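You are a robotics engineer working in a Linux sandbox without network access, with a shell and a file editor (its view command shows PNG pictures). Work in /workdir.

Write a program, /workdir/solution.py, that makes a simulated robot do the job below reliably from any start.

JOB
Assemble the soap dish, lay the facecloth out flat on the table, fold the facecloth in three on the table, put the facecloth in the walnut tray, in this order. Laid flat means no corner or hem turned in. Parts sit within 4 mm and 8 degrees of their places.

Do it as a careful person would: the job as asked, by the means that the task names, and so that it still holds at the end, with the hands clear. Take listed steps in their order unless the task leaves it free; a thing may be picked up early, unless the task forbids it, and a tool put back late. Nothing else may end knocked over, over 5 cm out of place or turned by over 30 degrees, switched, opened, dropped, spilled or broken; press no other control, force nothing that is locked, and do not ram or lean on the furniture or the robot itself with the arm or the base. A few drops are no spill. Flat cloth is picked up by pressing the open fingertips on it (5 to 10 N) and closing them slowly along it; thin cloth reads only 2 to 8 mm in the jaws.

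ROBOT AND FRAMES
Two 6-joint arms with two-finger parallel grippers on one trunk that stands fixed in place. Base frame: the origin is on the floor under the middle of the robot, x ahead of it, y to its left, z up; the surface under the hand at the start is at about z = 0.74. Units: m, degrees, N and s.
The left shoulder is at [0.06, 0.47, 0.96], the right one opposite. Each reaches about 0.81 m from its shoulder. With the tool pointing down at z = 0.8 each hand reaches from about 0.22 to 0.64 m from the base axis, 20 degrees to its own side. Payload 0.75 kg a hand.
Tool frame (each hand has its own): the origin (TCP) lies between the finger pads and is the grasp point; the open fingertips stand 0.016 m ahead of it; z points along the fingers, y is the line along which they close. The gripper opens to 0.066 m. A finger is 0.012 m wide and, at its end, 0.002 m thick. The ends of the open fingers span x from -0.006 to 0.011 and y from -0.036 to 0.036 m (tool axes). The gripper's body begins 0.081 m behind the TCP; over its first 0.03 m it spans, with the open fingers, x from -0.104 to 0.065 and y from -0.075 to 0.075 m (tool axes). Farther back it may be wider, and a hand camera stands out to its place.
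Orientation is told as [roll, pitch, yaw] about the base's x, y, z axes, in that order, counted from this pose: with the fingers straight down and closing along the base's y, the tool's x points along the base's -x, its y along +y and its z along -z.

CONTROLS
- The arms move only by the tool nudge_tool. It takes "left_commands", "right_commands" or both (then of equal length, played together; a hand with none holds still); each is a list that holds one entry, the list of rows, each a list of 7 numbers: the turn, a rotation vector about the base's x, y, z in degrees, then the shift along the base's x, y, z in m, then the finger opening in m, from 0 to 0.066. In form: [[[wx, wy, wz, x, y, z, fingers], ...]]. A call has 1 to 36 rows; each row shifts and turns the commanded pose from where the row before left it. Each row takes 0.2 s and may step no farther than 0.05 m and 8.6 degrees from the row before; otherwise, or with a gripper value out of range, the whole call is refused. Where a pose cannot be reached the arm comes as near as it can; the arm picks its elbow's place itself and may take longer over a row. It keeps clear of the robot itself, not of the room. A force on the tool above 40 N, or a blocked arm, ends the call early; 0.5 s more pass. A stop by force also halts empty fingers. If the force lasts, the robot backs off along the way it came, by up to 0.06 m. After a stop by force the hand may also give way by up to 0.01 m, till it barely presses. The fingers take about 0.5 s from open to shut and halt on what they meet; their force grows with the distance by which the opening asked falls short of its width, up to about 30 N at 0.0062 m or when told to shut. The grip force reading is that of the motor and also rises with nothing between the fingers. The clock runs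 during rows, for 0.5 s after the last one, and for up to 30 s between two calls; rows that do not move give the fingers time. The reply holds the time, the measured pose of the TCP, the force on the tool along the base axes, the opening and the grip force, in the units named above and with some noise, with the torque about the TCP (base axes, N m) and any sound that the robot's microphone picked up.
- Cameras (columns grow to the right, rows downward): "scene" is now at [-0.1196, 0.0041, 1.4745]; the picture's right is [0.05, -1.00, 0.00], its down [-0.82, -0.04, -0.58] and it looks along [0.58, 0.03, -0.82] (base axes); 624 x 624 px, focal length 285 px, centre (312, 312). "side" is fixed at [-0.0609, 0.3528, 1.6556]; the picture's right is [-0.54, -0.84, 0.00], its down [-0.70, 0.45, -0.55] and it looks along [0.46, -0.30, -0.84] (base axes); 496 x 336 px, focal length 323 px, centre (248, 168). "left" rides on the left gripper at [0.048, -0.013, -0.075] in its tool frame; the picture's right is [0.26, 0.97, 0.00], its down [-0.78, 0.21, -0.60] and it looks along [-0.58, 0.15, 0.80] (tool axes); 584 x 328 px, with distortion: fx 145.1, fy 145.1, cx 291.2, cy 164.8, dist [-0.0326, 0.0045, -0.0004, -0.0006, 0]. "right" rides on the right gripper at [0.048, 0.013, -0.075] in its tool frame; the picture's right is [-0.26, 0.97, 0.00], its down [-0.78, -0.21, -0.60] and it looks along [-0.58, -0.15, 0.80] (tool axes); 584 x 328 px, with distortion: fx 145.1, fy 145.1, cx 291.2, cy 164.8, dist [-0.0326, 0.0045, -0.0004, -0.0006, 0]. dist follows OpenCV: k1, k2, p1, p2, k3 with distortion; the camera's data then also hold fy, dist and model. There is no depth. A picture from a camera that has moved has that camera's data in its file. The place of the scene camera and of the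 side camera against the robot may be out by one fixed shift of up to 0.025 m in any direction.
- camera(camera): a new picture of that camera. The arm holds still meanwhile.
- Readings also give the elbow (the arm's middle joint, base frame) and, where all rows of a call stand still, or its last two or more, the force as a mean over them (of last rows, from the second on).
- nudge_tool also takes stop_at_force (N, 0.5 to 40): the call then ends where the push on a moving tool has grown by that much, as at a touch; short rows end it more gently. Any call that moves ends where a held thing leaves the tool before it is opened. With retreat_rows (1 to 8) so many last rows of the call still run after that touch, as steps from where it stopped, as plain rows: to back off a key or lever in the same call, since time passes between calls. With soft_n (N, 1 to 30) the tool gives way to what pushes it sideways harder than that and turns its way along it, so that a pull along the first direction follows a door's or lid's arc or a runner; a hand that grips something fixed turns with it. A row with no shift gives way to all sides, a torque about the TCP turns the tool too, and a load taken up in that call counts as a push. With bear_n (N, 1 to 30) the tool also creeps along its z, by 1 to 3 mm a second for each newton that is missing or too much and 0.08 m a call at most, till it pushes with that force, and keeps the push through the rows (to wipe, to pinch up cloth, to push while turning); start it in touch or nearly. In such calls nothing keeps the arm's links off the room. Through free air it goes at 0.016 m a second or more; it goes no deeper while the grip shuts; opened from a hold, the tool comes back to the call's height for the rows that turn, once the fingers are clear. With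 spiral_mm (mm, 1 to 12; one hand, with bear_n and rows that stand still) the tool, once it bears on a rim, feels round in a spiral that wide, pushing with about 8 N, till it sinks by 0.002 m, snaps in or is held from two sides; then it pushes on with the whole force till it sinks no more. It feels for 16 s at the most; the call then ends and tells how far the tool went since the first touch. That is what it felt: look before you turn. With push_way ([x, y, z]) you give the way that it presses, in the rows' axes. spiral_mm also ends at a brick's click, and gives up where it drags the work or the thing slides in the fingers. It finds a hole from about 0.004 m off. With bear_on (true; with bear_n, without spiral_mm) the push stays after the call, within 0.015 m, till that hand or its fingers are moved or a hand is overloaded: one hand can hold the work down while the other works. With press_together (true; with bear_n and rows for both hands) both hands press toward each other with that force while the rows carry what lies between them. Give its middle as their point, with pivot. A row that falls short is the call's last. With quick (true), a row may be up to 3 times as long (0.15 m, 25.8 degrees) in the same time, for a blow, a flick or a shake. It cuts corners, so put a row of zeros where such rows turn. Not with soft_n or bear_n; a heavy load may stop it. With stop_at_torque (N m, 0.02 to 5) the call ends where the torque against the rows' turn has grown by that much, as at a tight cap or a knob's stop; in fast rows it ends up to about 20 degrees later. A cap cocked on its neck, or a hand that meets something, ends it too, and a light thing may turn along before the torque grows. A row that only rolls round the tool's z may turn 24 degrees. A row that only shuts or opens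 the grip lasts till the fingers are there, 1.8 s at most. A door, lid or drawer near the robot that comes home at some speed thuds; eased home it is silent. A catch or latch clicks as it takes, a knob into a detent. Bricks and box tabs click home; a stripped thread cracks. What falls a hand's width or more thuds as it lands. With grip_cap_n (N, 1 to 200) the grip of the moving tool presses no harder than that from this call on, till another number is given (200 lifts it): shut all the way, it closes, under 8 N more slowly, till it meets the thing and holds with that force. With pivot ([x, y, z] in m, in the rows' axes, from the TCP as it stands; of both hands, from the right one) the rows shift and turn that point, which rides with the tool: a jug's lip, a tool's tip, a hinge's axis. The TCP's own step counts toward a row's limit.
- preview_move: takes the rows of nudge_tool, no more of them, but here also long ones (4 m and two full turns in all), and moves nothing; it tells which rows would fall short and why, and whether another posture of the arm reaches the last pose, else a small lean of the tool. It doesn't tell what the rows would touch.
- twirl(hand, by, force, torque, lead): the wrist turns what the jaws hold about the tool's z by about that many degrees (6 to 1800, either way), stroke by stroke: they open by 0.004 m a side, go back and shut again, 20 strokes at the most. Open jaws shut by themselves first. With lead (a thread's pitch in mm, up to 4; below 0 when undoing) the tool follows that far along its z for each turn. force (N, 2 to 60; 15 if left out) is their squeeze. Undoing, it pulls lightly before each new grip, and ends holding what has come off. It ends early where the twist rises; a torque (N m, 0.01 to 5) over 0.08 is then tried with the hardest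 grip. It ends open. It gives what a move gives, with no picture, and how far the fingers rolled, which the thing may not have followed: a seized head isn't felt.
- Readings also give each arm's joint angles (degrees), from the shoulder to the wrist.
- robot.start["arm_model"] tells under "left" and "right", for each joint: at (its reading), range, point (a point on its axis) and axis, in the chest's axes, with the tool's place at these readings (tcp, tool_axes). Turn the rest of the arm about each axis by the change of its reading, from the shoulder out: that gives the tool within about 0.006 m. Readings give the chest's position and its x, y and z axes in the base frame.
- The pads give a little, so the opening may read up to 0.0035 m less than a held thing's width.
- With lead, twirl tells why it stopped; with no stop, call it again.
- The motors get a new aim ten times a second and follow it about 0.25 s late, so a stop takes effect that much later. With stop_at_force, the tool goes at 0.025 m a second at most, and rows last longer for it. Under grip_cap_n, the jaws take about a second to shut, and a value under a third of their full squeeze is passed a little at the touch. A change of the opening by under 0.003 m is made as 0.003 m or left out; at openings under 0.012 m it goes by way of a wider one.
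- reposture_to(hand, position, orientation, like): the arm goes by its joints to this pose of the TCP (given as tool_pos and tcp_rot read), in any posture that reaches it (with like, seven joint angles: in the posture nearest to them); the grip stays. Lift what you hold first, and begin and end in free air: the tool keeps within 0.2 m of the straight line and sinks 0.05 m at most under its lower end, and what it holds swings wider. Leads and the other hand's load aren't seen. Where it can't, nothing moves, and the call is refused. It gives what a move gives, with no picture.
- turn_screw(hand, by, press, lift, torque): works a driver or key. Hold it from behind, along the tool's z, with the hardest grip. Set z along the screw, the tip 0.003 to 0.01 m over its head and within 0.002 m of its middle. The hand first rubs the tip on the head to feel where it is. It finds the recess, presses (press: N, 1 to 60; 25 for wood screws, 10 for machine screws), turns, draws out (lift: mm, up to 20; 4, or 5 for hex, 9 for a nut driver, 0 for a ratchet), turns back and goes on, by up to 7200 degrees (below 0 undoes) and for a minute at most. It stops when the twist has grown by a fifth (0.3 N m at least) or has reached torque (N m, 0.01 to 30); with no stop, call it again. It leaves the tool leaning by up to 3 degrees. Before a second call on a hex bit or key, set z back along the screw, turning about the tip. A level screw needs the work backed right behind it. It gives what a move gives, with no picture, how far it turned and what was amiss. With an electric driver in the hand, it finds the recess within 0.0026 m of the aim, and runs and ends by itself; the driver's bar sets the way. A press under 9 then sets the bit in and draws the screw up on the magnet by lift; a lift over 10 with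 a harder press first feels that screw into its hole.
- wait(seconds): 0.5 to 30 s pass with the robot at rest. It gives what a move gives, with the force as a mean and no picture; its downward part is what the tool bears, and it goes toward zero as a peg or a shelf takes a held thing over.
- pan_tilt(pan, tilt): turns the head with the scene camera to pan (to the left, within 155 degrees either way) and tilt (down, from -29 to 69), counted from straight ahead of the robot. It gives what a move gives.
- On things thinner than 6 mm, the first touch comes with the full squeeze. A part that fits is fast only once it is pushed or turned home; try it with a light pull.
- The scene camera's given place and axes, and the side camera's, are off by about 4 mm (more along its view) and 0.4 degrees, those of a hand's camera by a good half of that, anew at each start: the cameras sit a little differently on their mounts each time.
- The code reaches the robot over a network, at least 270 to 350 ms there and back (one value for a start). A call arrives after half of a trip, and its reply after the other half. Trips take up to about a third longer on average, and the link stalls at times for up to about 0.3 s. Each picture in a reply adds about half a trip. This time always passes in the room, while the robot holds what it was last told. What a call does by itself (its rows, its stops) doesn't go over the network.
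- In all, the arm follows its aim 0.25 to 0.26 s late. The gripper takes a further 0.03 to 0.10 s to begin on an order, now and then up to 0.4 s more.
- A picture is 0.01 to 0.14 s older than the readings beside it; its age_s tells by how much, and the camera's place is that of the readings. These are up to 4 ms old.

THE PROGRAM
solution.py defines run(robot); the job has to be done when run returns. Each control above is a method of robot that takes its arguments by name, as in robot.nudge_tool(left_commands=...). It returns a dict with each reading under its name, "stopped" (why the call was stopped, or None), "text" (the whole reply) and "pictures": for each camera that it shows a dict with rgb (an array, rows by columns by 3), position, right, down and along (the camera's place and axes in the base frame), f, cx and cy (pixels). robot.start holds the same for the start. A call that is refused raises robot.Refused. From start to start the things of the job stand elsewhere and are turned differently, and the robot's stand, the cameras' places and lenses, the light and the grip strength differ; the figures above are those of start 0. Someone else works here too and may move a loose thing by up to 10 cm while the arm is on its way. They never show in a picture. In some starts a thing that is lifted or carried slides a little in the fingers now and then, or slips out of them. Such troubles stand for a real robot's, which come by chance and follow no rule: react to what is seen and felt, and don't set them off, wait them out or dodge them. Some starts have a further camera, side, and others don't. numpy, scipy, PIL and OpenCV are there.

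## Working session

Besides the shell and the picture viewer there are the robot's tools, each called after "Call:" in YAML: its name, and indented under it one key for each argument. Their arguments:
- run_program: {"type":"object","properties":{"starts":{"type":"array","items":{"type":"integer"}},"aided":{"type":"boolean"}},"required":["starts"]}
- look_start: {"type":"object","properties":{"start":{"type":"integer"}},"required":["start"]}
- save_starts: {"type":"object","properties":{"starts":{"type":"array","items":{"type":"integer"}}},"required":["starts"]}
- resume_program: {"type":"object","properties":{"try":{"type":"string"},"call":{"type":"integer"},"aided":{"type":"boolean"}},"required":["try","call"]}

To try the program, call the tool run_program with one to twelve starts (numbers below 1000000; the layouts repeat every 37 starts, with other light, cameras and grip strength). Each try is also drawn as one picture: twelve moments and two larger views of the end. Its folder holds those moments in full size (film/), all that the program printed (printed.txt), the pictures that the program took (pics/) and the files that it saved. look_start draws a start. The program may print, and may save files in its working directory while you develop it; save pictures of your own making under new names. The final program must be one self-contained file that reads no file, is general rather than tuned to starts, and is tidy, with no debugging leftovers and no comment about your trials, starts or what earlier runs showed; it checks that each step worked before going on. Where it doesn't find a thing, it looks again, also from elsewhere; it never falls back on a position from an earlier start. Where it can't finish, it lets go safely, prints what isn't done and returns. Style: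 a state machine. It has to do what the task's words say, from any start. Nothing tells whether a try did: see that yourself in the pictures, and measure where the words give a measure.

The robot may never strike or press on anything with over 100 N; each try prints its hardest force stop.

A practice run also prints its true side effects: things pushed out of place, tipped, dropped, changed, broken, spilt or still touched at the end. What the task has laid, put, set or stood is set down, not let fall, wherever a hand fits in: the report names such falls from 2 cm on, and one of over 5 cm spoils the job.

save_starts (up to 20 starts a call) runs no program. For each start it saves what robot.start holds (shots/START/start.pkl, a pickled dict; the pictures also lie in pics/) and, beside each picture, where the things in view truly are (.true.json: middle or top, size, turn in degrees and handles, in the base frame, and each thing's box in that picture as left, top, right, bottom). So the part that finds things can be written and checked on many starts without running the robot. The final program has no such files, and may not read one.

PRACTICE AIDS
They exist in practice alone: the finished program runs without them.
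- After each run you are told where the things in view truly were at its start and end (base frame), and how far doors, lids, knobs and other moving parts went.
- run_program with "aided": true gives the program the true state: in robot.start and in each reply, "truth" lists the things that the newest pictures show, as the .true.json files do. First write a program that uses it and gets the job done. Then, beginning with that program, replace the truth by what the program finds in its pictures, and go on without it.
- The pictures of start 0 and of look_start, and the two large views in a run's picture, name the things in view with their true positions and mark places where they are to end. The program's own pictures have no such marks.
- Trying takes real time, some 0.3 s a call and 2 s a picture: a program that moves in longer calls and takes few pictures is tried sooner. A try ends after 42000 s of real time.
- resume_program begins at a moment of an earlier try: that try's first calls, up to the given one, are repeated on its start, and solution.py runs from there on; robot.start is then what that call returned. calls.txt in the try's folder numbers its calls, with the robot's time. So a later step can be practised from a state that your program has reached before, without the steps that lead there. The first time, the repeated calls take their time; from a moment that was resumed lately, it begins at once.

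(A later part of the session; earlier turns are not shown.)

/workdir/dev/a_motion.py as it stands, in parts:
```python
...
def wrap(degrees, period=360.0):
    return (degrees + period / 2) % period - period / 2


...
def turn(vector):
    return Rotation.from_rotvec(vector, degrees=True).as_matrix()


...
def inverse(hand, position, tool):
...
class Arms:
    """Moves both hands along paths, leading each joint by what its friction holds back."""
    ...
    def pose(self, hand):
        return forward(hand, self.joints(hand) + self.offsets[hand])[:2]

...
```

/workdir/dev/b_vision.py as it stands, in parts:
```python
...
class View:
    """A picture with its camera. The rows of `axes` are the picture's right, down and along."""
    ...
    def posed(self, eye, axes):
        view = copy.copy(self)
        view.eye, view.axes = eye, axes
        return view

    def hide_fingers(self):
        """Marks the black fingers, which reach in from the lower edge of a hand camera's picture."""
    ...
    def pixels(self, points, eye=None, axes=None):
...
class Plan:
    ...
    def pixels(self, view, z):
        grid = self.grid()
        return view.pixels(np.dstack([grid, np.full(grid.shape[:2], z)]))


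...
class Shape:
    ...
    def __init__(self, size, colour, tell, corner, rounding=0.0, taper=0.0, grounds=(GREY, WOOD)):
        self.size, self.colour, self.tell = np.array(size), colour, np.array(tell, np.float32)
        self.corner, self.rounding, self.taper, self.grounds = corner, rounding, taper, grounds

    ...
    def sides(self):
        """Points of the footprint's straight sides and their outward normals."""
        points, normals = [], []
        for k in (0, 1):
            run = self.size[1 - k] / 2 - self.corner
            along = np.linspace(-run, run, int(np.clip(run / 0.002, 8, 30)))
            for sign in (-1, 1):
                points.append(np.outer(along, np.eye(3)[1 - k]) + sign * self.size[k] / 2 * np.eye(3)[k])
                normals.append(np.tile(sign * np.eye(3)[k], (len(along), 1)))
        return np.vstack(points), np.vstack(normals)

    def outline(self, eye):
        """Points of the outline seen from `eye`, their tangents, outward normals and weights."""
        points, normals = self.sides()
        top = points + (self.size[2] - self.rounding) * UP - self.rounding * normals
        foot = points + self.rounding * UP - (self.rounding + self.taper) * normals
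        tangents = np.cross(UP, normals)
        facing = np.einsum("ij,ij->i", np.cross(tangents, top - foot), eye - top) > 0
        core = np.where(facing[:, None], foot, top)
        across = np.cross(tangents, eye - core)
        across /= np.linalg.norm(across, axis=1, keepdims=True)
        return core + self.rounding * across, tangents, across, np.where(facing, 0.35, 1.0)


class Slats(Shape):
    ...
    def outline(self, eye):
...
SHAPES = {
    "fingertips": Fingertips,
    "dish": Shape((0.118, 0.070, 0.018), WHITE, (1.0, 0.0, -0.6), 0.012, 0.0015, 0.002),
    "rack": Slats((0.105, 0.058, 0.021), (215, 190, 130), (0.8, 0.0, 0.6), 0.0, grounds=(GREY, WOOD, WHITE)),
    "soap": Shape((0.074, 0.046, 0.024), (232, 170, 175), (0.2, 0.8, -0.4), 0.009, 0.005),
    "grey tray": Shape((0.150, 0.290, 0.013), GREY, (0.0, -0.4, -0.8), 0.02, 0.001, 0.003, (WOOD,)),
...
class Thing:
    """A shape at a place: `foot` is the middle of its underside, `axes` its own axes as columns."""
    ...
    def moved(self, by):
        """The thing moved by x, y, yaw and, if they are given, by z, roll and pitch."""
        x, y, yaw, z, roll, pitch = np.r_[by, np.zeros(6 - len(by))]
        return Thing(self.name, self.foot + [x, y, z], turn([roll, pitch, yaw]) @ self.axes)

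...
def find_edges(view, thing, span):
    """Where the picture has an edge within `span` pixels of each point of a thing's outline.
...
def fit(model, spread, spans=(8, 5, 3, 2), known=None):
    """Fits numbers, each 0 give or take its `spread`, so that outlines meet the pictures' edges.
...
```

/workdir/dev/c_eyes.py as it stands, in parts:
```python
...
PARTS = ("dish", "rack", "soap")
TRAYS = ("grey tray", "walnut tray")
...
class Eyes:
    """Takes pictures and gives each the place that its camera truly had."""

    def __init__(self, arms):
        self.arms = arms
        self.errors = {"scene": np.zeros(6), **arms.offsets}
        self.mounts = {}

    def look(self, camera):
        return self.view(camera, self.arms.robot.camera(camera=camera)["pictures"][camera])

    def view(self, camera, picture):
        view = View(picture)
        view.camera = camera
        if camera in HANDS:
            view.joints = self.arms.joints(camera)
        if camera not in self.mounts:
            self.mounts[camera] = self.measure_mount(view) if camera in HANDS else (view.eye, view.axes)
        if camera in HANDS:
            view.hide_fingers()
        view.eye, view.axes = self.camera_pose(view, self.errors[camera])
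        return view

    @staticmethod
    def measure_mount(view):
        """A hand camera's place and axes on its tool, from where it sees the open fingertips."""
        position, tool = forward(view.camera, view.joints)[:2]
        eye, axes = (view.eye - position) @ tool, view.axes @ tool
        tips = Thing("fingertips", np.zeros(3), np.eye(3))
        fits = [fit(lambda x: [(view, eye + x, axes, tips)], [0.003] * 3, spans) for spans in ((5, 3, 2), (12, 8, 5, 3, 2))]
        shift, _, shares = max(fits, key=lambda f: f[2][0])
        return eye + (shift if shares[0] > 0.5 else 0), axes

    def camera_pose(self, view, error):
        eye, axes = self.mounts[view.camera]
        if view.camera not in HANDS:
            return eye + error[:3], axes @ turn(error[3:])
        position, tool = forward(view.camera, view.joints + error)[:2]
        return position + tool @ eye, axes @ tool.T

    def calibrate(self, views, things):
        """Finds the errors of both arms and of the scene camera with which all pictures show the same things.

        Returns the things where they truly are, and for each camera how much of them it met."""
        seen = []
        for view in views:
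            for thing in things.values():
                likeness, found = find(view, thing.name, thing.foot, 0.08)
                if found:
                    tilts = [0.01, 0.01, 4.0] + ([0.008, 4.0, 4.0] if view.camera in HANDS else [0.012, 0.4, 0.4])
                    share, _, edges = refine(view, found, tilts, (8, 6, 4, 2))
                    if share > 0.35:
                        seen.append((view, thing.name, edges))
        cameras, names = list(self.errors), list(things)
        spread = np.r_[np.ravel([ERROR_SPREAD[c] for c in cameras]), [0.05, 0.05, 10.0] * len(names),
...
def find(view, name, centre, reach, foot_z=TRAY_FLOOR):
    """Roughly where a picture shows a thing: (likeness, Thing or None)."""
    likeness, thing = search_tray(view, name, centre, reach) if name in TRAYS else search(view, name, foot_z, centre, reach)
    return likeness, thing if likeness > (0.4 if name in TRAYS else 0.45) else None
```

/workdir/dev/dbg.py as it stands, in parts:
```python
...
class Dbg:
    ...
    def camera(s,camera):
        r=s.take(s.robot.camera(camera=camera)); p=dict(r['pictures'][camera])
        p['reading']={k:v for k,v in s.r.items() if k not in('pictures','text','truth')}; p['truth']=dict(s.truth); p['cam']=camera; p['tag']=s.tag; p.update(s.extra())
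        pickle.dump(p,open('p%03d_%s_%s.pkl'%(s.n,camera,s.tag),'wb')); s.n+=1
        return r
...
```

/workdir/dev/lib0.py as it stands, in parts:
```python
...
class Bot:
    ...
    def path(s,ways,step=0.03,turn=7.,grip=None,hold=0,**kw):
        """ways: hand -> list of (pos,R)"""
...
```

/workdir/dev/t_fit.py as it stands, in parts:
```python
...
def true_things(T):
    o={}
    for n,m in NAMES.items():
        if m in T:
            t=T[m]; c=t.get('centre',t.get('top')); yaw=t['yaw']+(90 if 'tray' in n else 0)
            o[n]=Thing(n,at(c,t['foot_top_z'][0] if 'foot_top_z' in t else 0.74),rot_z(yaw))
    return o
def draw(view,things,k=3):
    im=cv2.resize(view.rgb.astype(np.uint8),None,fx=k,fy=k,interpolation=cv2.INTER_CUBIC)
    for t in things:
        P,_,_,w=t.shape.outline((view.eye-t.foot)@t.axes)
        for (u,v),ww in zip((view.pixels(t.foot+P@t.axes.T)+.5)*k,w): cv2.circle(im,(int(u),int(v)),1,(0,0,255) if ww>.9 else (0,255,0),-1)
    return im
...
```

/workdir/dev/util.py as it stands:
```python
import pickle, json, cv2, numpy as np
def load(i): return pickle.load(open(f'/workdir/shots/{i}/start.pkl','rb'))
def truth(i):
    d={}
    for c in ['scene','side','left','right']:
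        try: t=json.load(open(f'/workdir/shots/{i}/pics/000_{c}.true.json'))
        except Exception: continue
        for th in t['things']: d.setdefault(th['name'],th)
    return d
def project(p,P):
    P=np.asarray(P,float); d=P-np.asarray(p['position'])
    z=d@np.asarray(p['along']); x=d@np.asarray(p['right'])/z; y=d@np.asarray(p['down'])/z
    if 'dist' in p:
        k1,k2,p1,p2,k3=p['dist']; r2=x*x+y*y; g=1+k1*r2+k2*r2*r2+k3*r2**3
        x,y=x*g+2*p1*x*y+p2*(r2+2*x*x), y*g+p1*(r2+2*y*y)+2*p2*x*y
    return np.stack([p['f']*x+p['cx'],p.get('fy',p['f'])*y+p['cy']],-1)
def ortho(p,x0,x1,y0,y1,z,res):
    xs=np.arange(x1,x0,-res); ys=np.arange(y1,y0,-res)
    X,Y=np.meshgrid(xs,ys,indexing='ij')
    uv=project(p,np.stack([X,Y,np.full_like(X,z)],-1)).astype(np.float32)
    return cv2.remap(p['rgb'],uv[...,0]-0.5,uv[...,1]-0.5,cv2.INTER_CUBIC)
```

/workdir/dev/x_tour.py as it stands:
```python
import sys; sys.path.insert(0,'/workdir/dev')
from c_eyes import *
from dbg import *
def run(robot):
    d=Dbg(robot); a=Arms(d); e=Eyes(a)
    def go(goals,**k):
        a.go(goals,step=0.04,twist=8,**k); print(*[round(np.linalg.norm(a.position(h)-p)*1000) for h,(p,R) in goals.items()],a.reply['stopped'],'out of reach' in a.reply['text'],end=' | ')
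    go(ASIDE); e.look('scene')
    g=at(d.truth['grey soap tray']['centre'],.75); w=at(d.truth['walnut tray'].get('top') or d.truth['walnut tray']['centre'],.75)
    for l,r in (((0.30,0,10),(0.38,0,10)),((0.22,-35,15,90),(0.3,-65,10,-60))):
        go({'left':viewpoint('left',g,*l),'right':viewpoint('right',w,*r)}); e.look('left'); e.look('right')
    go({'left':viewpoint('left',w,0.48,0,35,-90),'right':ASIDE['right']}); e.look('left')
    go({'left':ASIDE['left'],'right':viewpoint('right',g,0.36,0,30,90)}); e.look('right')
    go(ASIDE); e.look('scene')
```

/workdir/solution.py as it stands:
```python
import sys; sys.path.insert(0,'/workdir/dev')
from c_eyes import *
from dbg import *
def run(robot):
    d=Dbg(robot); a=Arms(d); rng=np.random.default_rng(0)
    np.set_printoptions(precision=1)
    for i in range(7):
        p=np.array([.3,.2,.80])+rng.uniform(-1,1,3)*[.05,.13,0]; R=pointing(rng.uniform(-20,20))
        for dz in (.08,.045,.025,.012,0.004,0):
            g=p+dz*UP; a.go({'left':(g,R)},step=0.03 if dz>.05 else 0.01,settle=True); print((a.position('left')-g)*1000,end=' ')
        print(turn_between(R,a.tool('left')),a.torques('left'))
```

View /workdir/runs/010_start4/film.png

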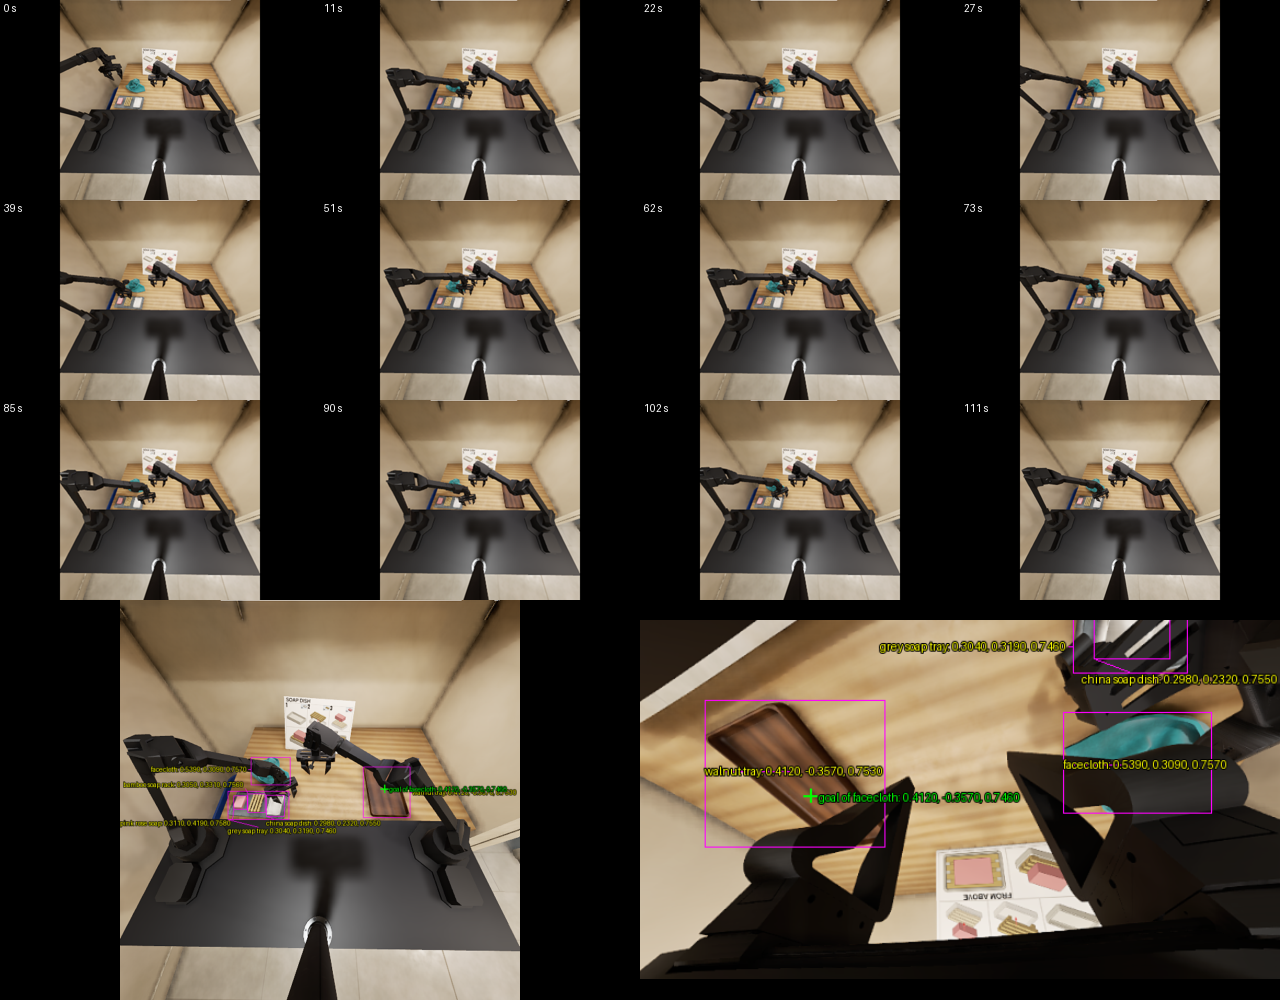

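```bash
cd /workdir; cp dev/x_tour.py solution.py; python3 - <<'E'
s=open('dev/c_eyes.py').read()
a=s.index("    def __init__(self, arms):"); b=s.index("    def camera_pose(")
s=s[:a]+'''    def __init__(self, arms):
        self.arms = arms
        self.errors = {"scene": np.zeros(6), **arms.offsets}
        views = {camera: View(arms.robot.start["pictures"][camera]) for camera in self.errors}
        self.mounts = {"scene": (views["scene"].eye, views["scene"].axes)}
        self.given_mounts = {}
        for hand in HANDS:
            position, tool = arms.pose(hand)
            self.given_mounts[hand] = self.mounts[hand] = ((views[hand].eye - position) @ tool, views[hand].axes @ tool)

    def look(self, camera):
        return self.view(camera, self.arms.robot.camera(camera=camera)["pictures"][camera])

    def view(self, camera, picture):
        view = View(picture)
        view.camera = camera
        if camera in HANDS:
            eye, axes = self.given_mounts[camera]
            tool = view.axes.T @ axes
            view.joints = inverse(camera, view.eye - tool @ eye, tool)
            view.hide_fingers()
        view.eye, view.axes = self.camera_pose(view, self.errors[camera])
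        return view

    def measure_mount(self, hand, views):
        """Finds a hand camera's true place on its tool from where it sees the open fingertips."""
        eye, axes = self.given_mounts[hand]
        tips = Thing("fingertips", np.zeros(3), np.eye(3))
        bare = [copy.copy(view) for view in views]
        for view in bare:
            view.clear = np.ones_like(view.clear)
        shift, _, shares = fit(lambda x: [(v, eye + x, axes, tips) for v in bare], [0.003] * 3, (12, 8, 5, 3, 2))
        self.mount_dev = (shift, shares)  # DEV
        if max(shares) > 0.5:
            self.mounts[hand] = (eye + shift, axes)

'''+s[b:]
s=s.replace('''        seen = []
        for view in views:
''','''        for hand in HANDS:
            self.measure_mount(hand, [view for view in views if view.camera == hand])
        seen = []
        for view in views:
            view.eye, view.axes = self.camera_pose(view, self.errors[view.camera])
''')
open('dev/c_eyes.py','w').write(s)
E
```

```text
(no output)
```

Call:
run_program:
  starts: [0,4,6,11,18,27]
  aided: true

```text
start 0: the program ran to its end; ended at 27 s after 14 calls; force stops 0; side effects: none; picture: runs/011_start0/film.png
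truly, at the start (base frame, m): china soap dish middle [0.283, 0.198, 0.755], turned -1.0 degrees; bamboo soap rack middle [0.284, 0.298, 0.756], turned -1.0 degrees; pink rose soap middle [0.285, 0.386, 0.758], turned -1.0 degrees; facecloth middle [0.536, 0.316, 0.757], its own corners [[0.64, 0.279, 0.753], [0.553, 0.354, 0.742], [0.555, 0.388, 0.756], [0.485, 0.198, 0.743]], 35% lying open; table top [0.588, -0.128, 0.74], turned 90.0 degrees; walnut tray top [0.416, -0.32, 0.746], turned 74.0 degrees; grey soap tray middle [0.284, 0.286, 0.746], turned -91.0 degrees; walnut tray middle [0.416, -0.32, 0.753], turned -106.0 degrees
truly, at the end (base frame, m): china soap dish middle [0.283, 0.198, 0.755], turned -1.0 degrees; bamboo soap rack middle [0.284, 0.298, 0.756], turned -1.0 degrees; pink rose soap middle [0.285, 0.386, 0.758], turned -1.0 degrees; facecloth middle [0.536, 0.316, 0.757], its own corners [[0.64, 0.279, 0.753], [0.553, 0.354, 0.742], [0.555, 0.388, 0.756], [0.485, 0.198, 0.743]], 35% lying open; table top [0.588, -0.128, 0.74], turned 90.0 degrees; walnut tray top [0.416, -0.32, 0.746], turned 74.0 degrees
3 11 None False | 2 6 None False | 5 2 None False | 7 4 None False | 12 9 None False | 2 15 None False |

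start 4: the program ran to its end; ended at 26 s after 14 calls; force stops 0; side effects: none; picture: runs/011_start4/film.png
truly, at the start (base frame, m): china soap dish middle [0.298, 0.232, 0.755], turned -4.0 degrees; bamboo soap rack middle [0.305, 0.331, 0.756], turned -4.0 degrees; pink rose soap middle [0.311, 0.419, 0.758], turned -4.0 degrees; facecloth middle [0.539, 0.309, 0.757], its own corners [[0.655, 0.307, 0.746], [0.544, 0.357, 0.743], [0.537, 0.38, 0.762], [0.458, 0.172, 0.744]], 36% lying open; table top [0.588, -0.129, 0.74], turned 90.0 degrees; walnut tray top [0.412, -0.357, 0.746], turned 89.0 degrees; grey soap tray middle [0.304, 0.319, 0.746], turned -94.0 degrees; walnut tray middle [0.412, -0.357, 0.753], turned -91.0 degrees
truly, at the end (base frame, m): china soap dish middle [0.298, 0.232, 0.755], turned -4.0 degrees; bamboo soap rack middle [0.305, 0.331, 0.756], turned -4.0 degrees; pink rose soap middle [0.311, 0.419, 0.758], turned -4.0 degrees; facecloth middle [0.539, 0.309, 0.757], its own corners [[0.655, 0.307, 0.746], [0.544, 0.357, 0.743], [0.537, 0.38, 0.762], [0.458, 0.172, 0.744]], 36% lying open; table top [0.588, -0.129, 0.74], turned 90.0 degrees; walnut tray top [0.412, -0.357, 0.746], turned 89.0 degrees
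2 10 None False | 3 6 None False | 2 2 None False | 8 7 None False | 16 11 None False | 3 12 None False |

start 6: the program ran to its end; ended at 26 s after 14 calls; force stops 0; side effects: none; picture: runs/011_start6/film.png
truly, at the start (base frame, m): china soap dish middle [0.294, 0.104, 0.755], turned -7.0 degrees; bamboo soap rack middle [0.307, 0.203, 0.756], turned -7.0 degrees; pink rose soap middle [0.296, 0.29, 0.758], turned 129.0 degrees; facecloth middle [0.548, 0.168, 0.758], its own corners [[0.664, 0.18, 0.746], [0.544, 0.222, 0.743], [0.546, 0.239, 0.763], [0.504, 0.015, 0.743]], 34% lying open; table top [0.588, -0.229, 0.74], turned 90.0 degrees; walnut tray top [0.411, -0.438, 0.746], turned 76.0 degrees; grey soap tray middle [0.305, 0.192, 0.746], turned -97.0 degrees; walnut tray middle [0.411, -0.438, 0.753], turned -104.0 degrees
truly, at the end (base frame, m): china soap dish middle [0.294, 0.104, 0.755], turned -7.0 degrees; bamboo soap rack middle [0.307, 0.203, 0.756], turned -7.0 degrees; pink rose soap middle [0.296, 0.29, 0.758], turned 129.0 degrees; facecloth middle [0.548, 0.168, 0.758], its own corners [[0.664, 0.18, 0.746], [0.544, 0.222, 0.743], [0.546, 0.239, 0.763], [0.504, 0.015, 0.743]], 34% lying open; table top [0.588, -0.229, 0.74], turned 90.0 degrees; walnut tray top [0.411, -0.438, 0.746], turned 76.0 degrees; walnut tray middle [0.411, -0.438, 0.753], turned -104.0 degrees
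4 7 None False | 7 7 None False | 4 3 None False | 6 4 None False | 18 8 None False | 2 11 None False |

start 11: the program ran to its end; ended at 27 s after 14 calls; force stops 0; side effects: none; picture: runs/011_start11/film.png
truly, at the start (base frame, m): china soap dish middle [0.293, 0.243, 0.755], turned 2.0 degrees; bamboo soap rack middle [0.333, 0.325, 0.754], turned -2.0 degrees; pink rose soap middle [0.285, 0.431, 0.758], turned 2.0 degrees; facecloth middle [0.588, 0.295, 0.757], its own corners [[0.707, 0.278, 0.743], [0.597, 0.341, 0.743], [0.595, 0.371, 0.762], [0.503, 0.163, 0.743]], 36% lying open; table top [0.588, -0.128, 0.74], turned 90.0 degrees; walnut tray top [0.435, -0.373, 0.746], turned 83.0 degrees; grey soap tray middle [0.289, 0.331, 0.746], turned -88.0 degrees; walnut tray middle [0.435, -0.373, 0.753], turned -97.0 degrees
truly, at the end (base frame, m): china soap dish middle [0.293, 0.243, 0.755], turned 2.0 degrees; bamboo soap rack middle [0.333, 0.325, 0.754], turned -2.0 degrees; pink rose soap middle [0.285, 0.431, 0.758], turned 2.0 degrees; facecloth middle [0.588, 0.295, 0.757], its own corners [[0.707, 0.278, 0.743], [0.597, 0.341, 0.743], [0.595, 0.371, 0.762], [0.503, 0.163, 0.743]], 36% lying open; table top [0.588, -0.128, 0.74], turned 90.0 degrees; walnut tray top [0.435, -0.373, 0.746], turned 83.0 degrees
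3 7 None False | 5 7 None False | 3 2 None False | 8 6 None False | 15 12 None False | 3 11 None False |

start 18: the program ran to its end; ended at 27 s after 14 calls; force stops 0; side effects: none; picture: runs/011_start18/film.png
truly, at the start (base frame, m): china soap dish middle [0.264, 0.059, 0.755], turned 7.0 degrees; bamboo soap rack middle [0.252, 0.158, 0.756], turned 7.0 degrees; pink rose soap middle [0.241, 0.246, 0.758], turned 7.0 degrees; facecloth middle [0.494, 0.168, 0.757], its own corners [[0.607, 0.157, 0.744], [0.498, 0.213, 0.743], [0.438, 0.293, 0.772], [0.414, 0.03, 0.743]], 38% lying open; table top [0.538, -0.279, 0.74], turned 90.0 degrees; walnut tray top [0.396, -0.516, 0.746], turned 92.0 degrees; grey soap tray middle [0.253, 0.147, 0.746], turned -83.0 degrees
truly, at the end (base frame, m): china soap dish middle [0.264, 0.059, 0.755], turned 7.0 degrees; bamboo soap rack middle [0.252, 0.158, 0.756], turned 7.0 degrees; pink rose soap middle [0.241, 0.246, 0.758], turned 7.0 degrees; facecloth middle [0.494, 0.168, 0.757], its own corners [[0.607, 0.157, 0.744], [0.498, 0.213, 0.743], [0.438, 0.293, 0.772], [0.414, 0.03, 0.743]], 38% lying open; table top [0.538, -0.279, 0.74], turned 90.0 degrees; walnut tray top [0.396, -0.516, 0.746], turned 92.0 degrees; walnut tray middle [0.396, -0.516, 0.753], turned -88.0 degrees
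5 5 None False | 4 7 None False | 3 2 None False | 7 8 None False | 16 8 None False | 3 8 None False |

start 27: the program ran to its end; ended at 27 s after 14 calls; force stops 0; side effects: none; picture: runs/011_start27/film.png
truly, at the start (base frame, m): china soap dish middle [0.257, 0.184, 0.755], turned 4.0 degrees; bamboo soap rack middle [0.25, 0.284, 0.756], turned 4.0 degrees; pink rose soap middle [0.243, 0.371, 0.758], turned 4.0 degrees; facecloth middle [0.517, 0.257, 0.76], its own corners [[0.614, 0.28, 0.756], [0.512, 0.312, 0.743], [0.532, 0.344, 0.766], [0.456, 0.144, 0.743]], 28% lying open; table top [0.538, -0.178, 0.74], turned 90.0 degrees; walnut tray top [0.4, -0.416, 0.746], turned 66.0 degrees; grey soap tray middle [0.251, 0.272, 0.746], turned -86.0 degrees; walnut tray middle [0.4, -0.416, 0.753], turned -114.0 degrees
truly, at the end (base frame, m): china soap dish middle [0.257, 0.184, 0.755], turned 4.0 degrees; bamboo soap rack middle [0.25, 0.284, 0.756], turned 4.0 degrees; pink rose soap middle [0.243, 0.371, 0.758], turned 4.0 degrees; facecloth middle [0.517, 0.257, 0.76], its own corners [[0.614, 0.28, 0.756], [0.512, 0.312, 0.743], [0.532, 0.344, 0.766], [0.456, 0.144, 0.743]], 28% lying open; table top [0.538, -0.178, 0.74], turned 90.0 degrees; walnut tray top [0.4, -0.416, 0.746], turned 66.0 degrees; walnut tray middle [0.4, -0.416, 0.753], turned -114.0 degrees
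5 11 None False | 2 6 None False | 2 2 None False | 8 4 None False | 18 10 None False | 3 7 None False |
```

```bash
cd /workdir; cat > dev/t_cal.py <<'E'
import sys; sys.path.insert(0,'/workdir/dev')
from c_eyes import *
from util import load
from t_fit import true_things,draw
import pickle,glob,time
np.set_printoptions(precision=1,suppress=True,linewidth=200)
class R: pass
def setup(run):
    r=R(); r.start=load(int(run.split('start')[-1])); a=Arms(r); e=Eyes(a)
    P=[pickle.load(open(f,'rb')) for f in sorted(glob.glob(run+'/p*.pkl'))]
    V=[e.view(p['cam'],p) for p in P]; T=true_things(P[-1]['truth'])
    return a,e,V,T
if __name__=='__main__':
  ims=[]
  for run in sorted(glob.glob('/workdir/runs/'+sys.argv[1]+'*')):
    a,e,V,T=setup(run); t0=time.time()
    things={}
    for n in TRAYS+PARTS:
        s,t=find(V[0],n,(.42,0) if n in TRAYS else things['grey tray'].foot,.55 if n in TRAYS else .2); print(n[:4],round(s,2),t and np.round((t.foot-T[n].foot)[:2]*1000),end=' ')
        if t: things[n]=t
    t1=time.time()
    placed,met=e.calibrate(V[:-1],things); print('\n',run[-7:],'t %.1f %.1f'%(t1-t0,time.time()-t1),{k:round(v,1) for k,v in met.items()},e.errors['left'],e.errors['right'],e.errors['scene']*([1000]*3+[1]*3))
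    print('   ',*[f'{n[:4]} {(t.foot-T[n].foot)[:2]*1000} {wrap(t.yaw-T[n].yaw,180):.1f}' for n,t in placed.items()], 'mounts',*[(e.mounts[h][0]-e.given_mounts[h][0])*1000 for h in HANDS])
    print('   ',*['%d%s%.1f'%s for s in e.shares]); print('    play',np.abs(e.plays).max(0)*([1000]*3+[10]*3))
    if len(ims)<8:
      for v in V[1:-1]:
        v.eye,v.axes=e.camera_pose(v,e.errors[v.camera]); ims.append(cv2.resize(draw(v,placed.values(),2),None,fx=.65,fy=.65,interpolation=cv2.INTER_AREA))
  cv2.imwrite('/workdir/view/s.png',np.vstack([np.hstack(ims[i:i+2]) for i in range(0,6,2)])[:,:,::-1])
E
python3 dev/t_cal.py 011
```

```text
grey 0.56 [16. -6.] waln 0.79 [ 14. -15.] dish 0.85 [ 13. -12.] rack 0.61 [ 10. -10.] soap 0.63 [  9. -14.] 
 _start0 t 1.9 6.1 {'scene': 4.8, 'left': 7.9, 'right': 4.7} [ 0.5  0.2 -0.7 -0.6 -0.  -3. ] [ 1.1  0.3 -1.6 -1.8 -0.9 -0.4] [-8.7 12.9 -0.2  0.4  0.  -0.1]
    grey [ 4.  -3.9] 0.7 waln [10.  -6.2] -0.1 dish [ 4.  -3.5] 0.5 rack [ 3.9 -3.3] 0.5 soap [ 3.4 -2.6] 0.8 mounts [-0.5  1.5 -0.1] [1.8 0.3 1.6]
    0grey0.9 0waln0.9 0dish1.0 0rack1.0 0soap1.0 1grey0.8 1dish1.0 1rack1.0 1soap0.9 2waln0.5 3grey0.6 3dish0.8 3rack1.0 3soap1.0 4waln0.6 5waln0.8 6grey0.7 6dish0.8 6rack1.0 6soap0.9
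    play [0.2 0.2 0.2 0.7 0.8 0.2]
grey 0.64 [16. -1.] waln 0.81 [0. 3.] dish 0.86 [12.  1.] rack 0.42 None soap 0.58 [ 8. -7.] 
 start11 t 1.9 4.0 {'scene': 3.8, 'left': 6.0, 'right': 3.5} [ 0.1 -0.6  0.5 -2.5 -0.8 -1.6] [-2.  -0.8 -0.1  5.   1.8  3.3] [-17.3   3.2   1.6   0.2  -0.    0.5]
    grey [-0.4 -2.5] -0.2 waln [-8.5 -3.8] -0.9 dish [-1.4 -2.5] -0.4 soap [ 0.9 -2.3] -0.2 mounts [-0.5  0.1  0.3] [-1.1 -3.2  0.3]
    0grey0.8 0waln1.0 0dish1.0 0soap1.0 1grey0.9 1dish1.0 1soap1.0 2waln0.6 3grey0.6 3dish0.8 3soap1.0 5waln0.7 6grey0.9 6dish1.0 6soap1.0
    play [0.1 0.1 0.1 0.4 0.3 0.3]
grey 0.57 [ 642. -607.] waln 0.76 [ -6. -14.] dish 0.61 [ 563. -605.] rack 0.53 [ 784. -545.] soap 0.55 [ 470. -608.] 
 start18 t 1.9 5.7 {'scene': 1.3, 'left': 0.5, 'right': 2.1} [ 0.9  0.2  0.3 -1.4  0.4 -3.1] [-2.4 -1.2 -0.3  1.2 -0.1  2.9] [ 0.2  5.4  3.3 -0.  -0.  -0.2]
    grey [ 644.7 -598.7] -33.4 waln [ -4.6 -21.5] -5.7 dish [ 591.8 -587.6] -22.1 rack [ 783.6 -545.5] 41.0 soap [ 513.  -688.4] -16.0 mounts [ 1.  -3.7 -1.3] [ 1.1 -1.   4.2]
    0grey0.3 0waln0.6 0dish0.1 0soap0.3 2waln0.5 4waln0.8 4dish0.4 4soap0.4 5waln0.2 5dish0.3
    play [0.2 0.1 0.1 0.4 0.8 0.2]
grey 0.53 [ 719. -462.] waln 0.78 [35. -9.] dish 0.57 [ 679. -465.] rack 0.5 [ 851. -357.] soap 0.58 [ 533. -503.] 
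 start27 t 1.9 5.7 {'scene': 2.0, 'left': 1.5, 'right': 1.6} [-0.2  0.2  0.2  2.2 -0.  -0.2] [-2.1 -1.  -0.9  3.1  0.4  0.8] [ -3.2 -14.8 -11.   -0.    0.1   0. ]
    grey [ 628.7 -500.5] 68.2 waln [ 11.1 -13.3] 0.2 dish [ 680.6 -479.7] -17.7 rack [ 797.6 -377.8] 71.6 soap [ 555.  -492.2] -3.8 mounts [-1.   0.8  2.9] [ 0.6 -3.4  1.1]
    0waln1.0 0dish0.5 0rack0.3 0soap0.1 2waln0.6 4waln0.6 5waln0.7 5dish0.4 5soap0.4 6grey0.4
    play [0.  0.  0.  0.2 0.2 0.1]
grey 0.64 [-14.  11.] waln 0.82 [-2. 12.] dish 0.87 [-12.  12.] rack 0.6 [-14.  13.] soap 0.63 [-17.   5.] 
 _start4 t 1.9 5.9 {'scene': 5.0, 'left': 8.2, 'right': 4.5} [ 1.3 -0.7  0.2 -6.1 -1.7 -1.3] [ 0.6  0.2 -0.5 -3.3  1.   3.6] [  8.1 -11.4   1.3  -0.    0.1   0.8]
    grey [ 5. -5.] -0.3 waln [-2.1 -9.2] -0.6 dish [ 4.1 -6. ] -0.4 rack [ 4.6 -5.5] -0.2 soap [ 5.3 -4.2] 0.1 mounts [-0.5 -0.5  2.8] [ 1.   0.7 -4.8]
    0grey1.0 0waln1.0 0dish1.0 0rack1.0 0soap1.0 1grey1.0 1dish1.0 1rack1.0 1soap0.9 2waln0.6 3grey0.8 3dish0.8 3rack1.0 3soap0.8 5waln0.8 6grey1.0 6dish1.0 6rack1.0 6soap0.9
    play [0.1 0.2 0.1 0.4 0.3 0.5]
grey 0.64 [ 5. 13.] waln 0.8 [4. 8.] dish 0.87 [ 5. 12.] rack 0.66 [ 2. 14.] soap 0.57 [-1.  9.] 
 _start6 t 1.9 5.7 {'scene': 4.8, 'left': 7.8, 'right': 3.5} [-0.4 -0.1  0.2  0.7  0.7  2. ] [ 0.4  0.2 -0.3 -1.4  1.6  3. ] [-6.2 -6.1 -0.2  0.3 -0.1  0.2]
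    grey [-3.9 -0.8] -0.5 waln [-8.  -2.1] 0.1 dish [-4.2 -0.4] -0.5 rack [-4.2 -0.3] -0.4 soap [-3.4  0.8] -0.4 mounts [ 0.  -0.8  2.5] [-0.1  0.5  2.3]
    0grey0.9 0waln1.0 0dish1.0 0rack1.0 0soap0.8 1grey0.9 1dish1.0 1rack1.0 1soap0.9 2waln0.5 3grey0.6 3dish0.8 3rack1.0 3soap0.8 5waln0.7 6grey1.0 6dish1.0 6rack1.0
    play [0.1 0.1 0.1 0.5 0.4 0.1]
```

View /workdir/view/s.png

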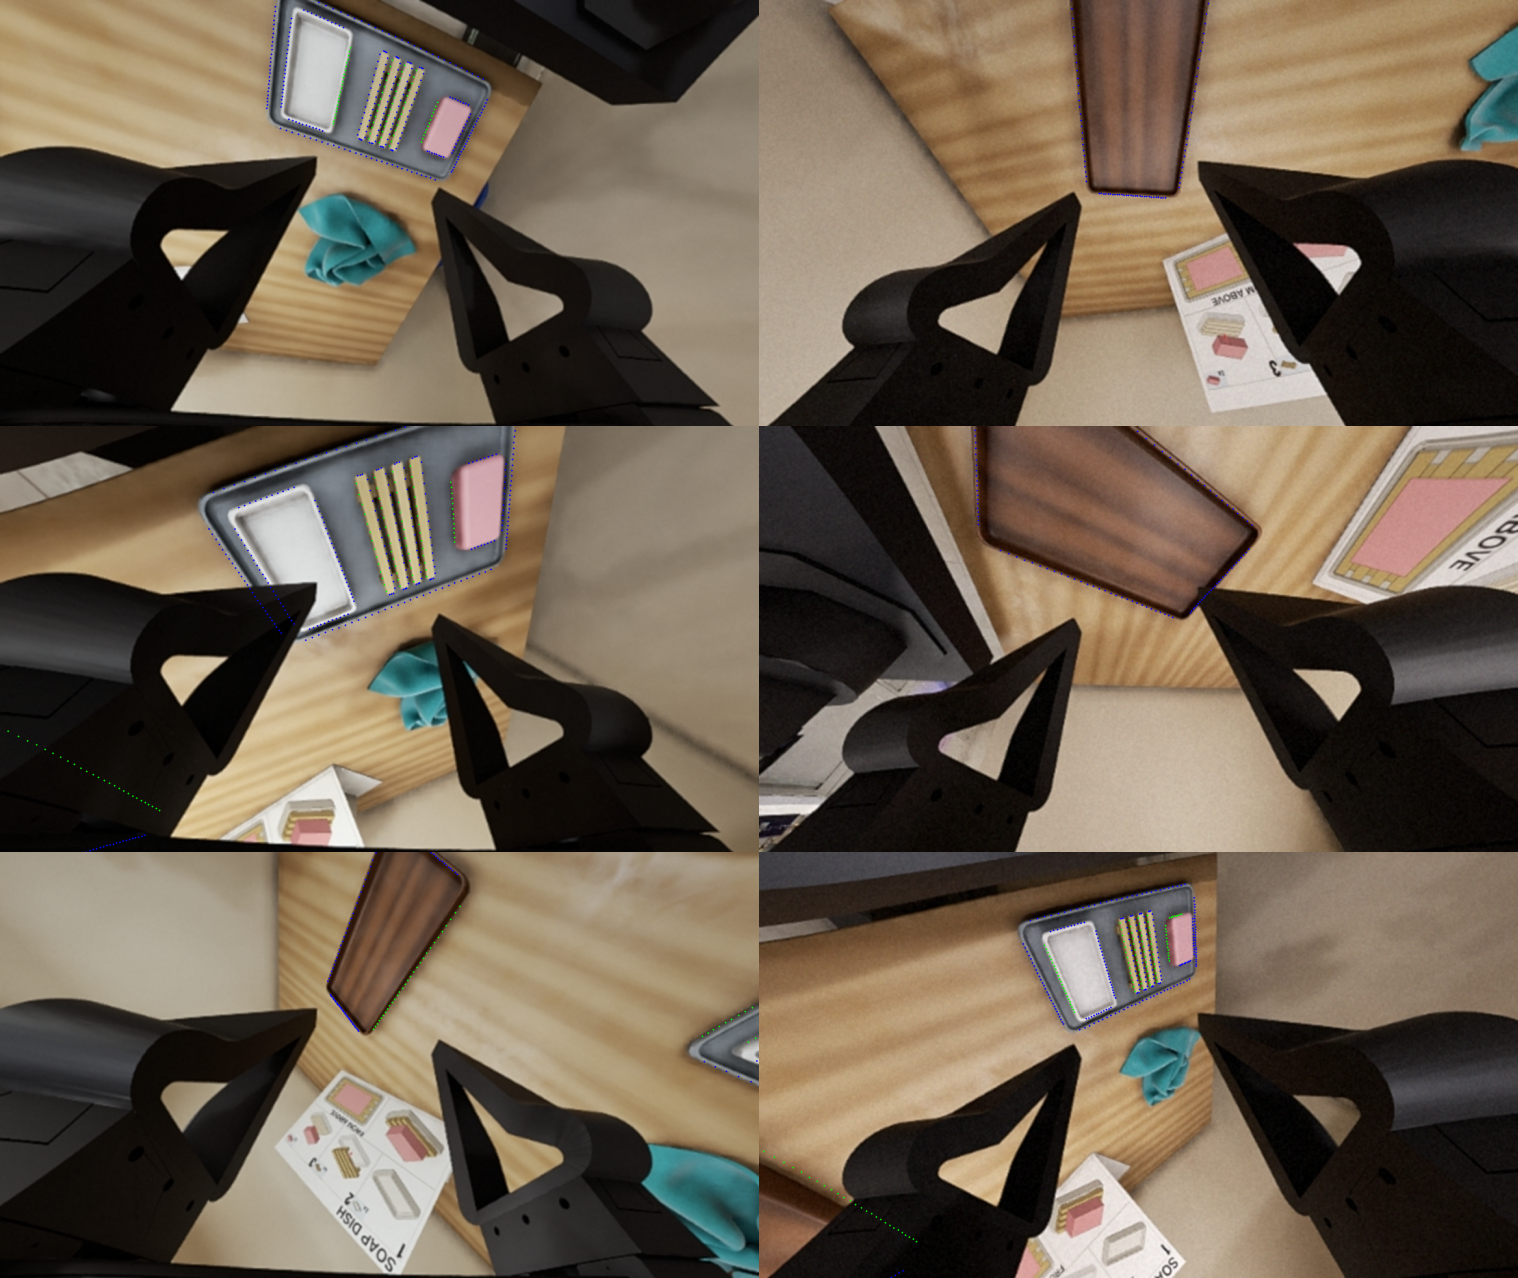

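```bash
cd /workdir; cat > dev/t_shape.py <<'E'
from t_cal import *
import b_vision
np.set_printoptions(precision=2)
names=TRAYS+PARTS
base={n:(SHAPES[n].size.copy(),SHAPES[n].rounding,SHAPES[n].taper) for n in names}
res=[]
for run in ['011_start0','011_start4','011_start6','011_start27','011_start18','005_start4','005_start6']:
    for n in names: SHAPES[n].size,SHAPES[n].rounding,SHAPES[n].taper=base[n][0].copy(),base[n][1],base[n][2]
    a,e,V,T=setup('/workdir/runs/'+run)
    if run[:3]=='005': V=V[:1]+V[1:25:2]
    else: V=V[:-1]
    e.calibrate(V,T)
    pairs=[(v,n) for v in V for n in names if np.linalg.norm(v.eye-T[n].foot)<(.62 if v.camera!='scene' else 2)]
    cams=list(e.errors)
    class Sh:
        def __init__(s,n,d):
            s.b=copy.copy(SHAPES[n]); s.b.size=base[n][0]+d[:3]; s.b.taper=base[n][2]+d[3]; s.b.rounding=base[n][1]+d[4]
            if n=='rack': s.b.WIDTH=.010+d[3]; s.b.PITCH=.016+d[1]/3
    spread=np.r_[np.ravel([ERROR_SPREAD[c] for c in cams]),[.0004,.0004,.3]*5,([.0004]*3+[.1]*3)*len(V),[.004,.004,.002,.003,.002]*5]
    x=np.zeros(len(spread))
    def model(x):
        er,mv,pl,sh=np.split(x,np.cumsum([18,15,6*len(V)])); er=er.reshape(-1,6); P={}
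        for v,p in zip(V,pl.reshape(-1,6)):
            eye,ax=e.camera_pose(v,e.errors[v.camera]+er[cams.index(v.camera)]); P[v]=(eye+p[:3],ax@turn(p[3:]))
        th={}
        for n,m,d in zip(names,mv.reshape(-1,3),sh.reshape(-1,5)):
            th[n]=T[n].moved(m); th[n].shape=Sh(n,d).b
        return [(v,*P[v],th[n]) for v,n in pairs]
    # start at the calibrated poses of the things, then pull to the truth
    placed,_=e.calibrate(V,T); T0=T; T=placed
    for it,span in enumerate((3,3,2,2)):
        M=model(x*spread); E=[]
        for v,eye,ax,t in M:
            pts,pix,nr,w=find_edges(v.posed(eye,ax),t,span); P=t.shape.outline((eye-t.foot)@t.axes)[0]
            E.append(([np.argmin(np.linalg.norm(P-p,axis=1)) for p in pts],pix,nr,w))
        if it==0: T=T0
        def f(x): return np.concatenate([np.einsum('ij,ij->i',v.pixels(t.foot+t.shape.outline((eye-t.foot)@t.axes)[0][e_[0]]@t.axes.T,eye,ax)-e_[1],e_[2]) for (v,eye,ax,t),e_ in zip(model(x*spread),E)])
        W=np.concatenate([e_[3] for e_ in E]); now=f(x); J=np.stack([f(x+1e-3*k)-now for k in np.eye(len(x))],1)/1e-3; J[np.abs(J)>300]=0; ch=np.zeros(len(x))
        for sc in (20,5,2,1,1):
            tr=W*2/(1+((now+J@ch)/sc)**2)**2; ch=-np.linalg.solve(J.T@(J*tr[:,None])+np.eye(len(x)),J.T@(tr*now)+x)
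        x=x+ch
    X=(x*spread); res.append(X[-25:].reshape(5,5)*1000); print(run,'rms',np.median(np.abs(f(x))),*res[-1],flush=True)
    print('     ',*[e.errors[c]+X[6*k:6*k+6] for k,c in enumerate(cams)],np.abs(X[33:-25].reshape(-1,6)).mean(0)*([1000]*3+[1]*3))
print(np.median(res,0))
E
sed -i 's/run, 1 - k, 0/&/' dev/b_vision.py; sed -i 's|int(np.clip(run / 0.002, 8, 30))|int(np.clip(round(self.count[1 - k]), 8, 30))|; s|        self.corner, self.rounding, self.taper, self.grounds = corner, rounding, taper, grounds|&\n        self.count = (self.size / 2 - corner) / 0.002|' dev/b_vision.py; cd dev; time python3 t_shape.py
```

```text
011_start0 rms 0.17902309597010616 [ 6.68  3.54 -1.13  0.    0.88] [ 6.37 -0.69 -4.71  1.32  3.42] [ 2.98  0.05 -0.72 -1.4   2.06] [ 0.85  1.07 -1.05  0.12  0.  ] [2.58 2.76 0.35 0.78 0.34]
      [-0.01  0.01 -0.01 -0.35  0.08 -0.09] [-0.37 -0.88  1.34  1.36  1.02 -4.37] [ 0.93 -0.18 -0.21 -0.67 -1.91 -0.33] [0.26 0.27 0.11 0.08 0.09 0.03]
011_start4 rms 0.12638002191649506 [-0.52 -0.68 -0.82 -1.18  0.21] [-3.27 -1.39 -4.32 -2.45  2.55] [-0.86 -1.25  0.2   0.21 -0.24] [-0.54  0.17 -1.29 -0.1   0.  ] [ 1.55  0.61 -0.03 -0.67  0.64]
      [ 0.02 -0.01 -0.   -0.26 -0.34  0.36] [ 1.84 -0.76  0.94 -6.19 -1.57 -1.1 ] [ 0.6   0.71 -0.53 -2.05  0.39  2.75] [0.17 0.3  0.1  0.08 0.04 0.02]
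011_start6 rms 0.12269714687727289 [ 0.2   0.13  0.04 -0.54  0.46] [-6.47 -2.89 -1.79 -3.88  1.94] [-0.27 -0.81  0.52  0.33 -0.38] [ 0.04  0.19 -1.02  0.03  0.  ] [ 3.53  3.11 -1.08  1.83  0.93]
      [ 0.01 -0.01 -0.    0.14 -0.55 -0.06] [-0.04  0.57 -0.77  0.86  1.12  2.08] [-0.14  0.67 -0.56 -0.76  1.3   1.99] [0.09 0.21 0.13 0.09 0.04 0.04]
011_start27 rms 0.14354779742545754 [-1.07 -1.94  0.04 -0.41  0.25] [ 2.94  1.91 -2.46  0.51  1.79] [-2.41  5.6   1.57  0.01 -1.48] [-0.69 -0.29 -0.53  0.31  0.  ] [ 2.93  4.7  -0.7   2.98  1.12]
      [-0.01  0.01 -0.01  0.13 -0.39  0.41] [-0.96  0.33 -0.08  3.49  0.88  0.75] [-1.15 -0.04 -1.75 -0.7  -6.94  3.07] [0.06 0.17 0.11 0.05 0.02 0.01]
011_start18 rms 0.11583153777441729 [-0.05  0.7  -1.44  0.    0.05] [-4.73 -4.64 -0.24 -2.45  1.08] [-0.05 -0.18 -0.16 -0.43 -0.06] [-0.1   0.04 -1.36  0.07  0.  ] [ 2.46  2.68 -1.44  0.3   1.74]
      [ 0.    0.01 -0.01  0.14  0.27 -0.34] [-1.1   0.73 -1.    3.15  0.27  0.15] [-0.25 -0.68  0.34  2.26 -1.46 -0.15] [0.14 0.18 0.19 0.07 0.05 0.05]
005_start4 rms 0.14510028306294728 [-1.14 -2.18 -0.66 -1.86  0.36] [-2.22 -0.94  1.08  0.71 -0.18] [ 0.17 -1.1   0.08  2.34  1.57] [-0.54 -0.41 -1.34  0.04  0.  ] [ 0.44 -0.04 -1.39 -0.97  0.61]
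      [ 0.01 -0.   -0.    0.25  0.07  0.4 ] [ 2.32 -0.91  1.33 -6.5  -1.91 -0.48] [-2.6   3.61  4.33  9.85  4.57  7.03] [0.34 0.23 0.24 0.05 0.06 0.04]
005_start6 rms 0.14889812290531595 [-0.2  -0.3  -0.42 -0.31 -1.6 ] [ 3.45 -1.12  1.9  -2.61 -1.42] [ 0.87 -0.68  2.75  4.16  2.51] [ 0.05 -0.08  0.12  0.07  0.  ] [2.18 2.07 1.2  0.01 3.94]
      [-0.   -0.   -0.    0.8   0.1  -0.29] [ 0.11 -0.03 -0.17  0.7   0.69  1.98] [  1.91   5.02   4.58   5.02 -11.17   2.13] [0.09 0.15 0.2  0.03 0.03 0.03]
[[-0.2  -0.3  -0.66 -0.41  0.25]
 [-2.22 -1.12 -1.79 -2.45  1.79]
 [-0.05 -0.68  0.2   0.21 -0.06]
 [-0.1   0.04 -1.05  0.07  0.  ]
 [ 2.46  2.68 -0.7   0.3   0.93]]
real	2m12.445s
user	2m22.148s
sys	0m0.216s
```

```bash
cd /workdir/dev; cat > t_x.py <<'E'
from t_cal import *
a,e,V,T=setup('/workdir/runs/011_start0')
placed,_=e.calibrate(V[:-1],T); print(e.errors,e.shares,*[f'{n[:4]} {(t.foot-T[n].foot)[:2]*1000} {wrap(t.yaw-T[n].yaw,180):.1f}' for n,t in placed.items()])
ims=[]
for k,(x0,y0) in ((1,(190,0)),(3,(140,0)),(4,(140,0)),(0,(150,260))):
    v=V[k]; v.eye,v.axes=e.camera_pose(v,e.errors[v.camera]); im=draw(v,placed.values(),3)
    for t in placed.values():
        for (u,w) in (find_edges(v,t,3)[1]+.5)*3: cv2.circle(im,(int(u),int(w)),1,(255,0,0),-1)
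    ims.append(im[y0*3:y0*3+500,x0*3:x0*3+780])
cv2.imwrite('/workdir/view/s.png',np.vstack([np.hstack(ims[:2]),np.hstack(ims[2:])])[:,:,::-1])
E
python3 t_x.py
```

```text
{'scene': array([-0. ,  0. , -0. , -0. , -0.2,  0.1]), 'left': array([ 0.3,  0.4,  0.3, -0. ,  1.1, -3.4]), 'right': array([ 0.3, -0.2,  0.1, -0.5, -1.8, -1. ])} [(0, 'dish', 0.99), (0, 'rack', 1.0), (0, 'soap', 1.0), (0, 'grey', 0.89), (0, 'waln', 0.18), (1, 'dish', 0.62), (1, 'rack', 0.53), (1, 'soap', 0.0), (1, 'grey', 0.0), (2, 'waln', 0.15), (3, 'dish', 0.17), (3, 'rack', 0.53), (3, 'soap', 0.0), (3, 'grey', 0.0), (4, 'waln', 0.08), (5, 'waln', 0.23), (6, 'dish', 1.0), (6, 'rack', 1.0), (6, 'soap', 0.94), (6, 'grey', 0.79)] dish [ 4.7 -6.8] 0.3 rack [ 4.5 -8. ] 0.1 soap [ 4.9 -6.7] 1.1 grey [ 4.6 -7.3] 0.4 waln [350.3  77.3] 1.4
```

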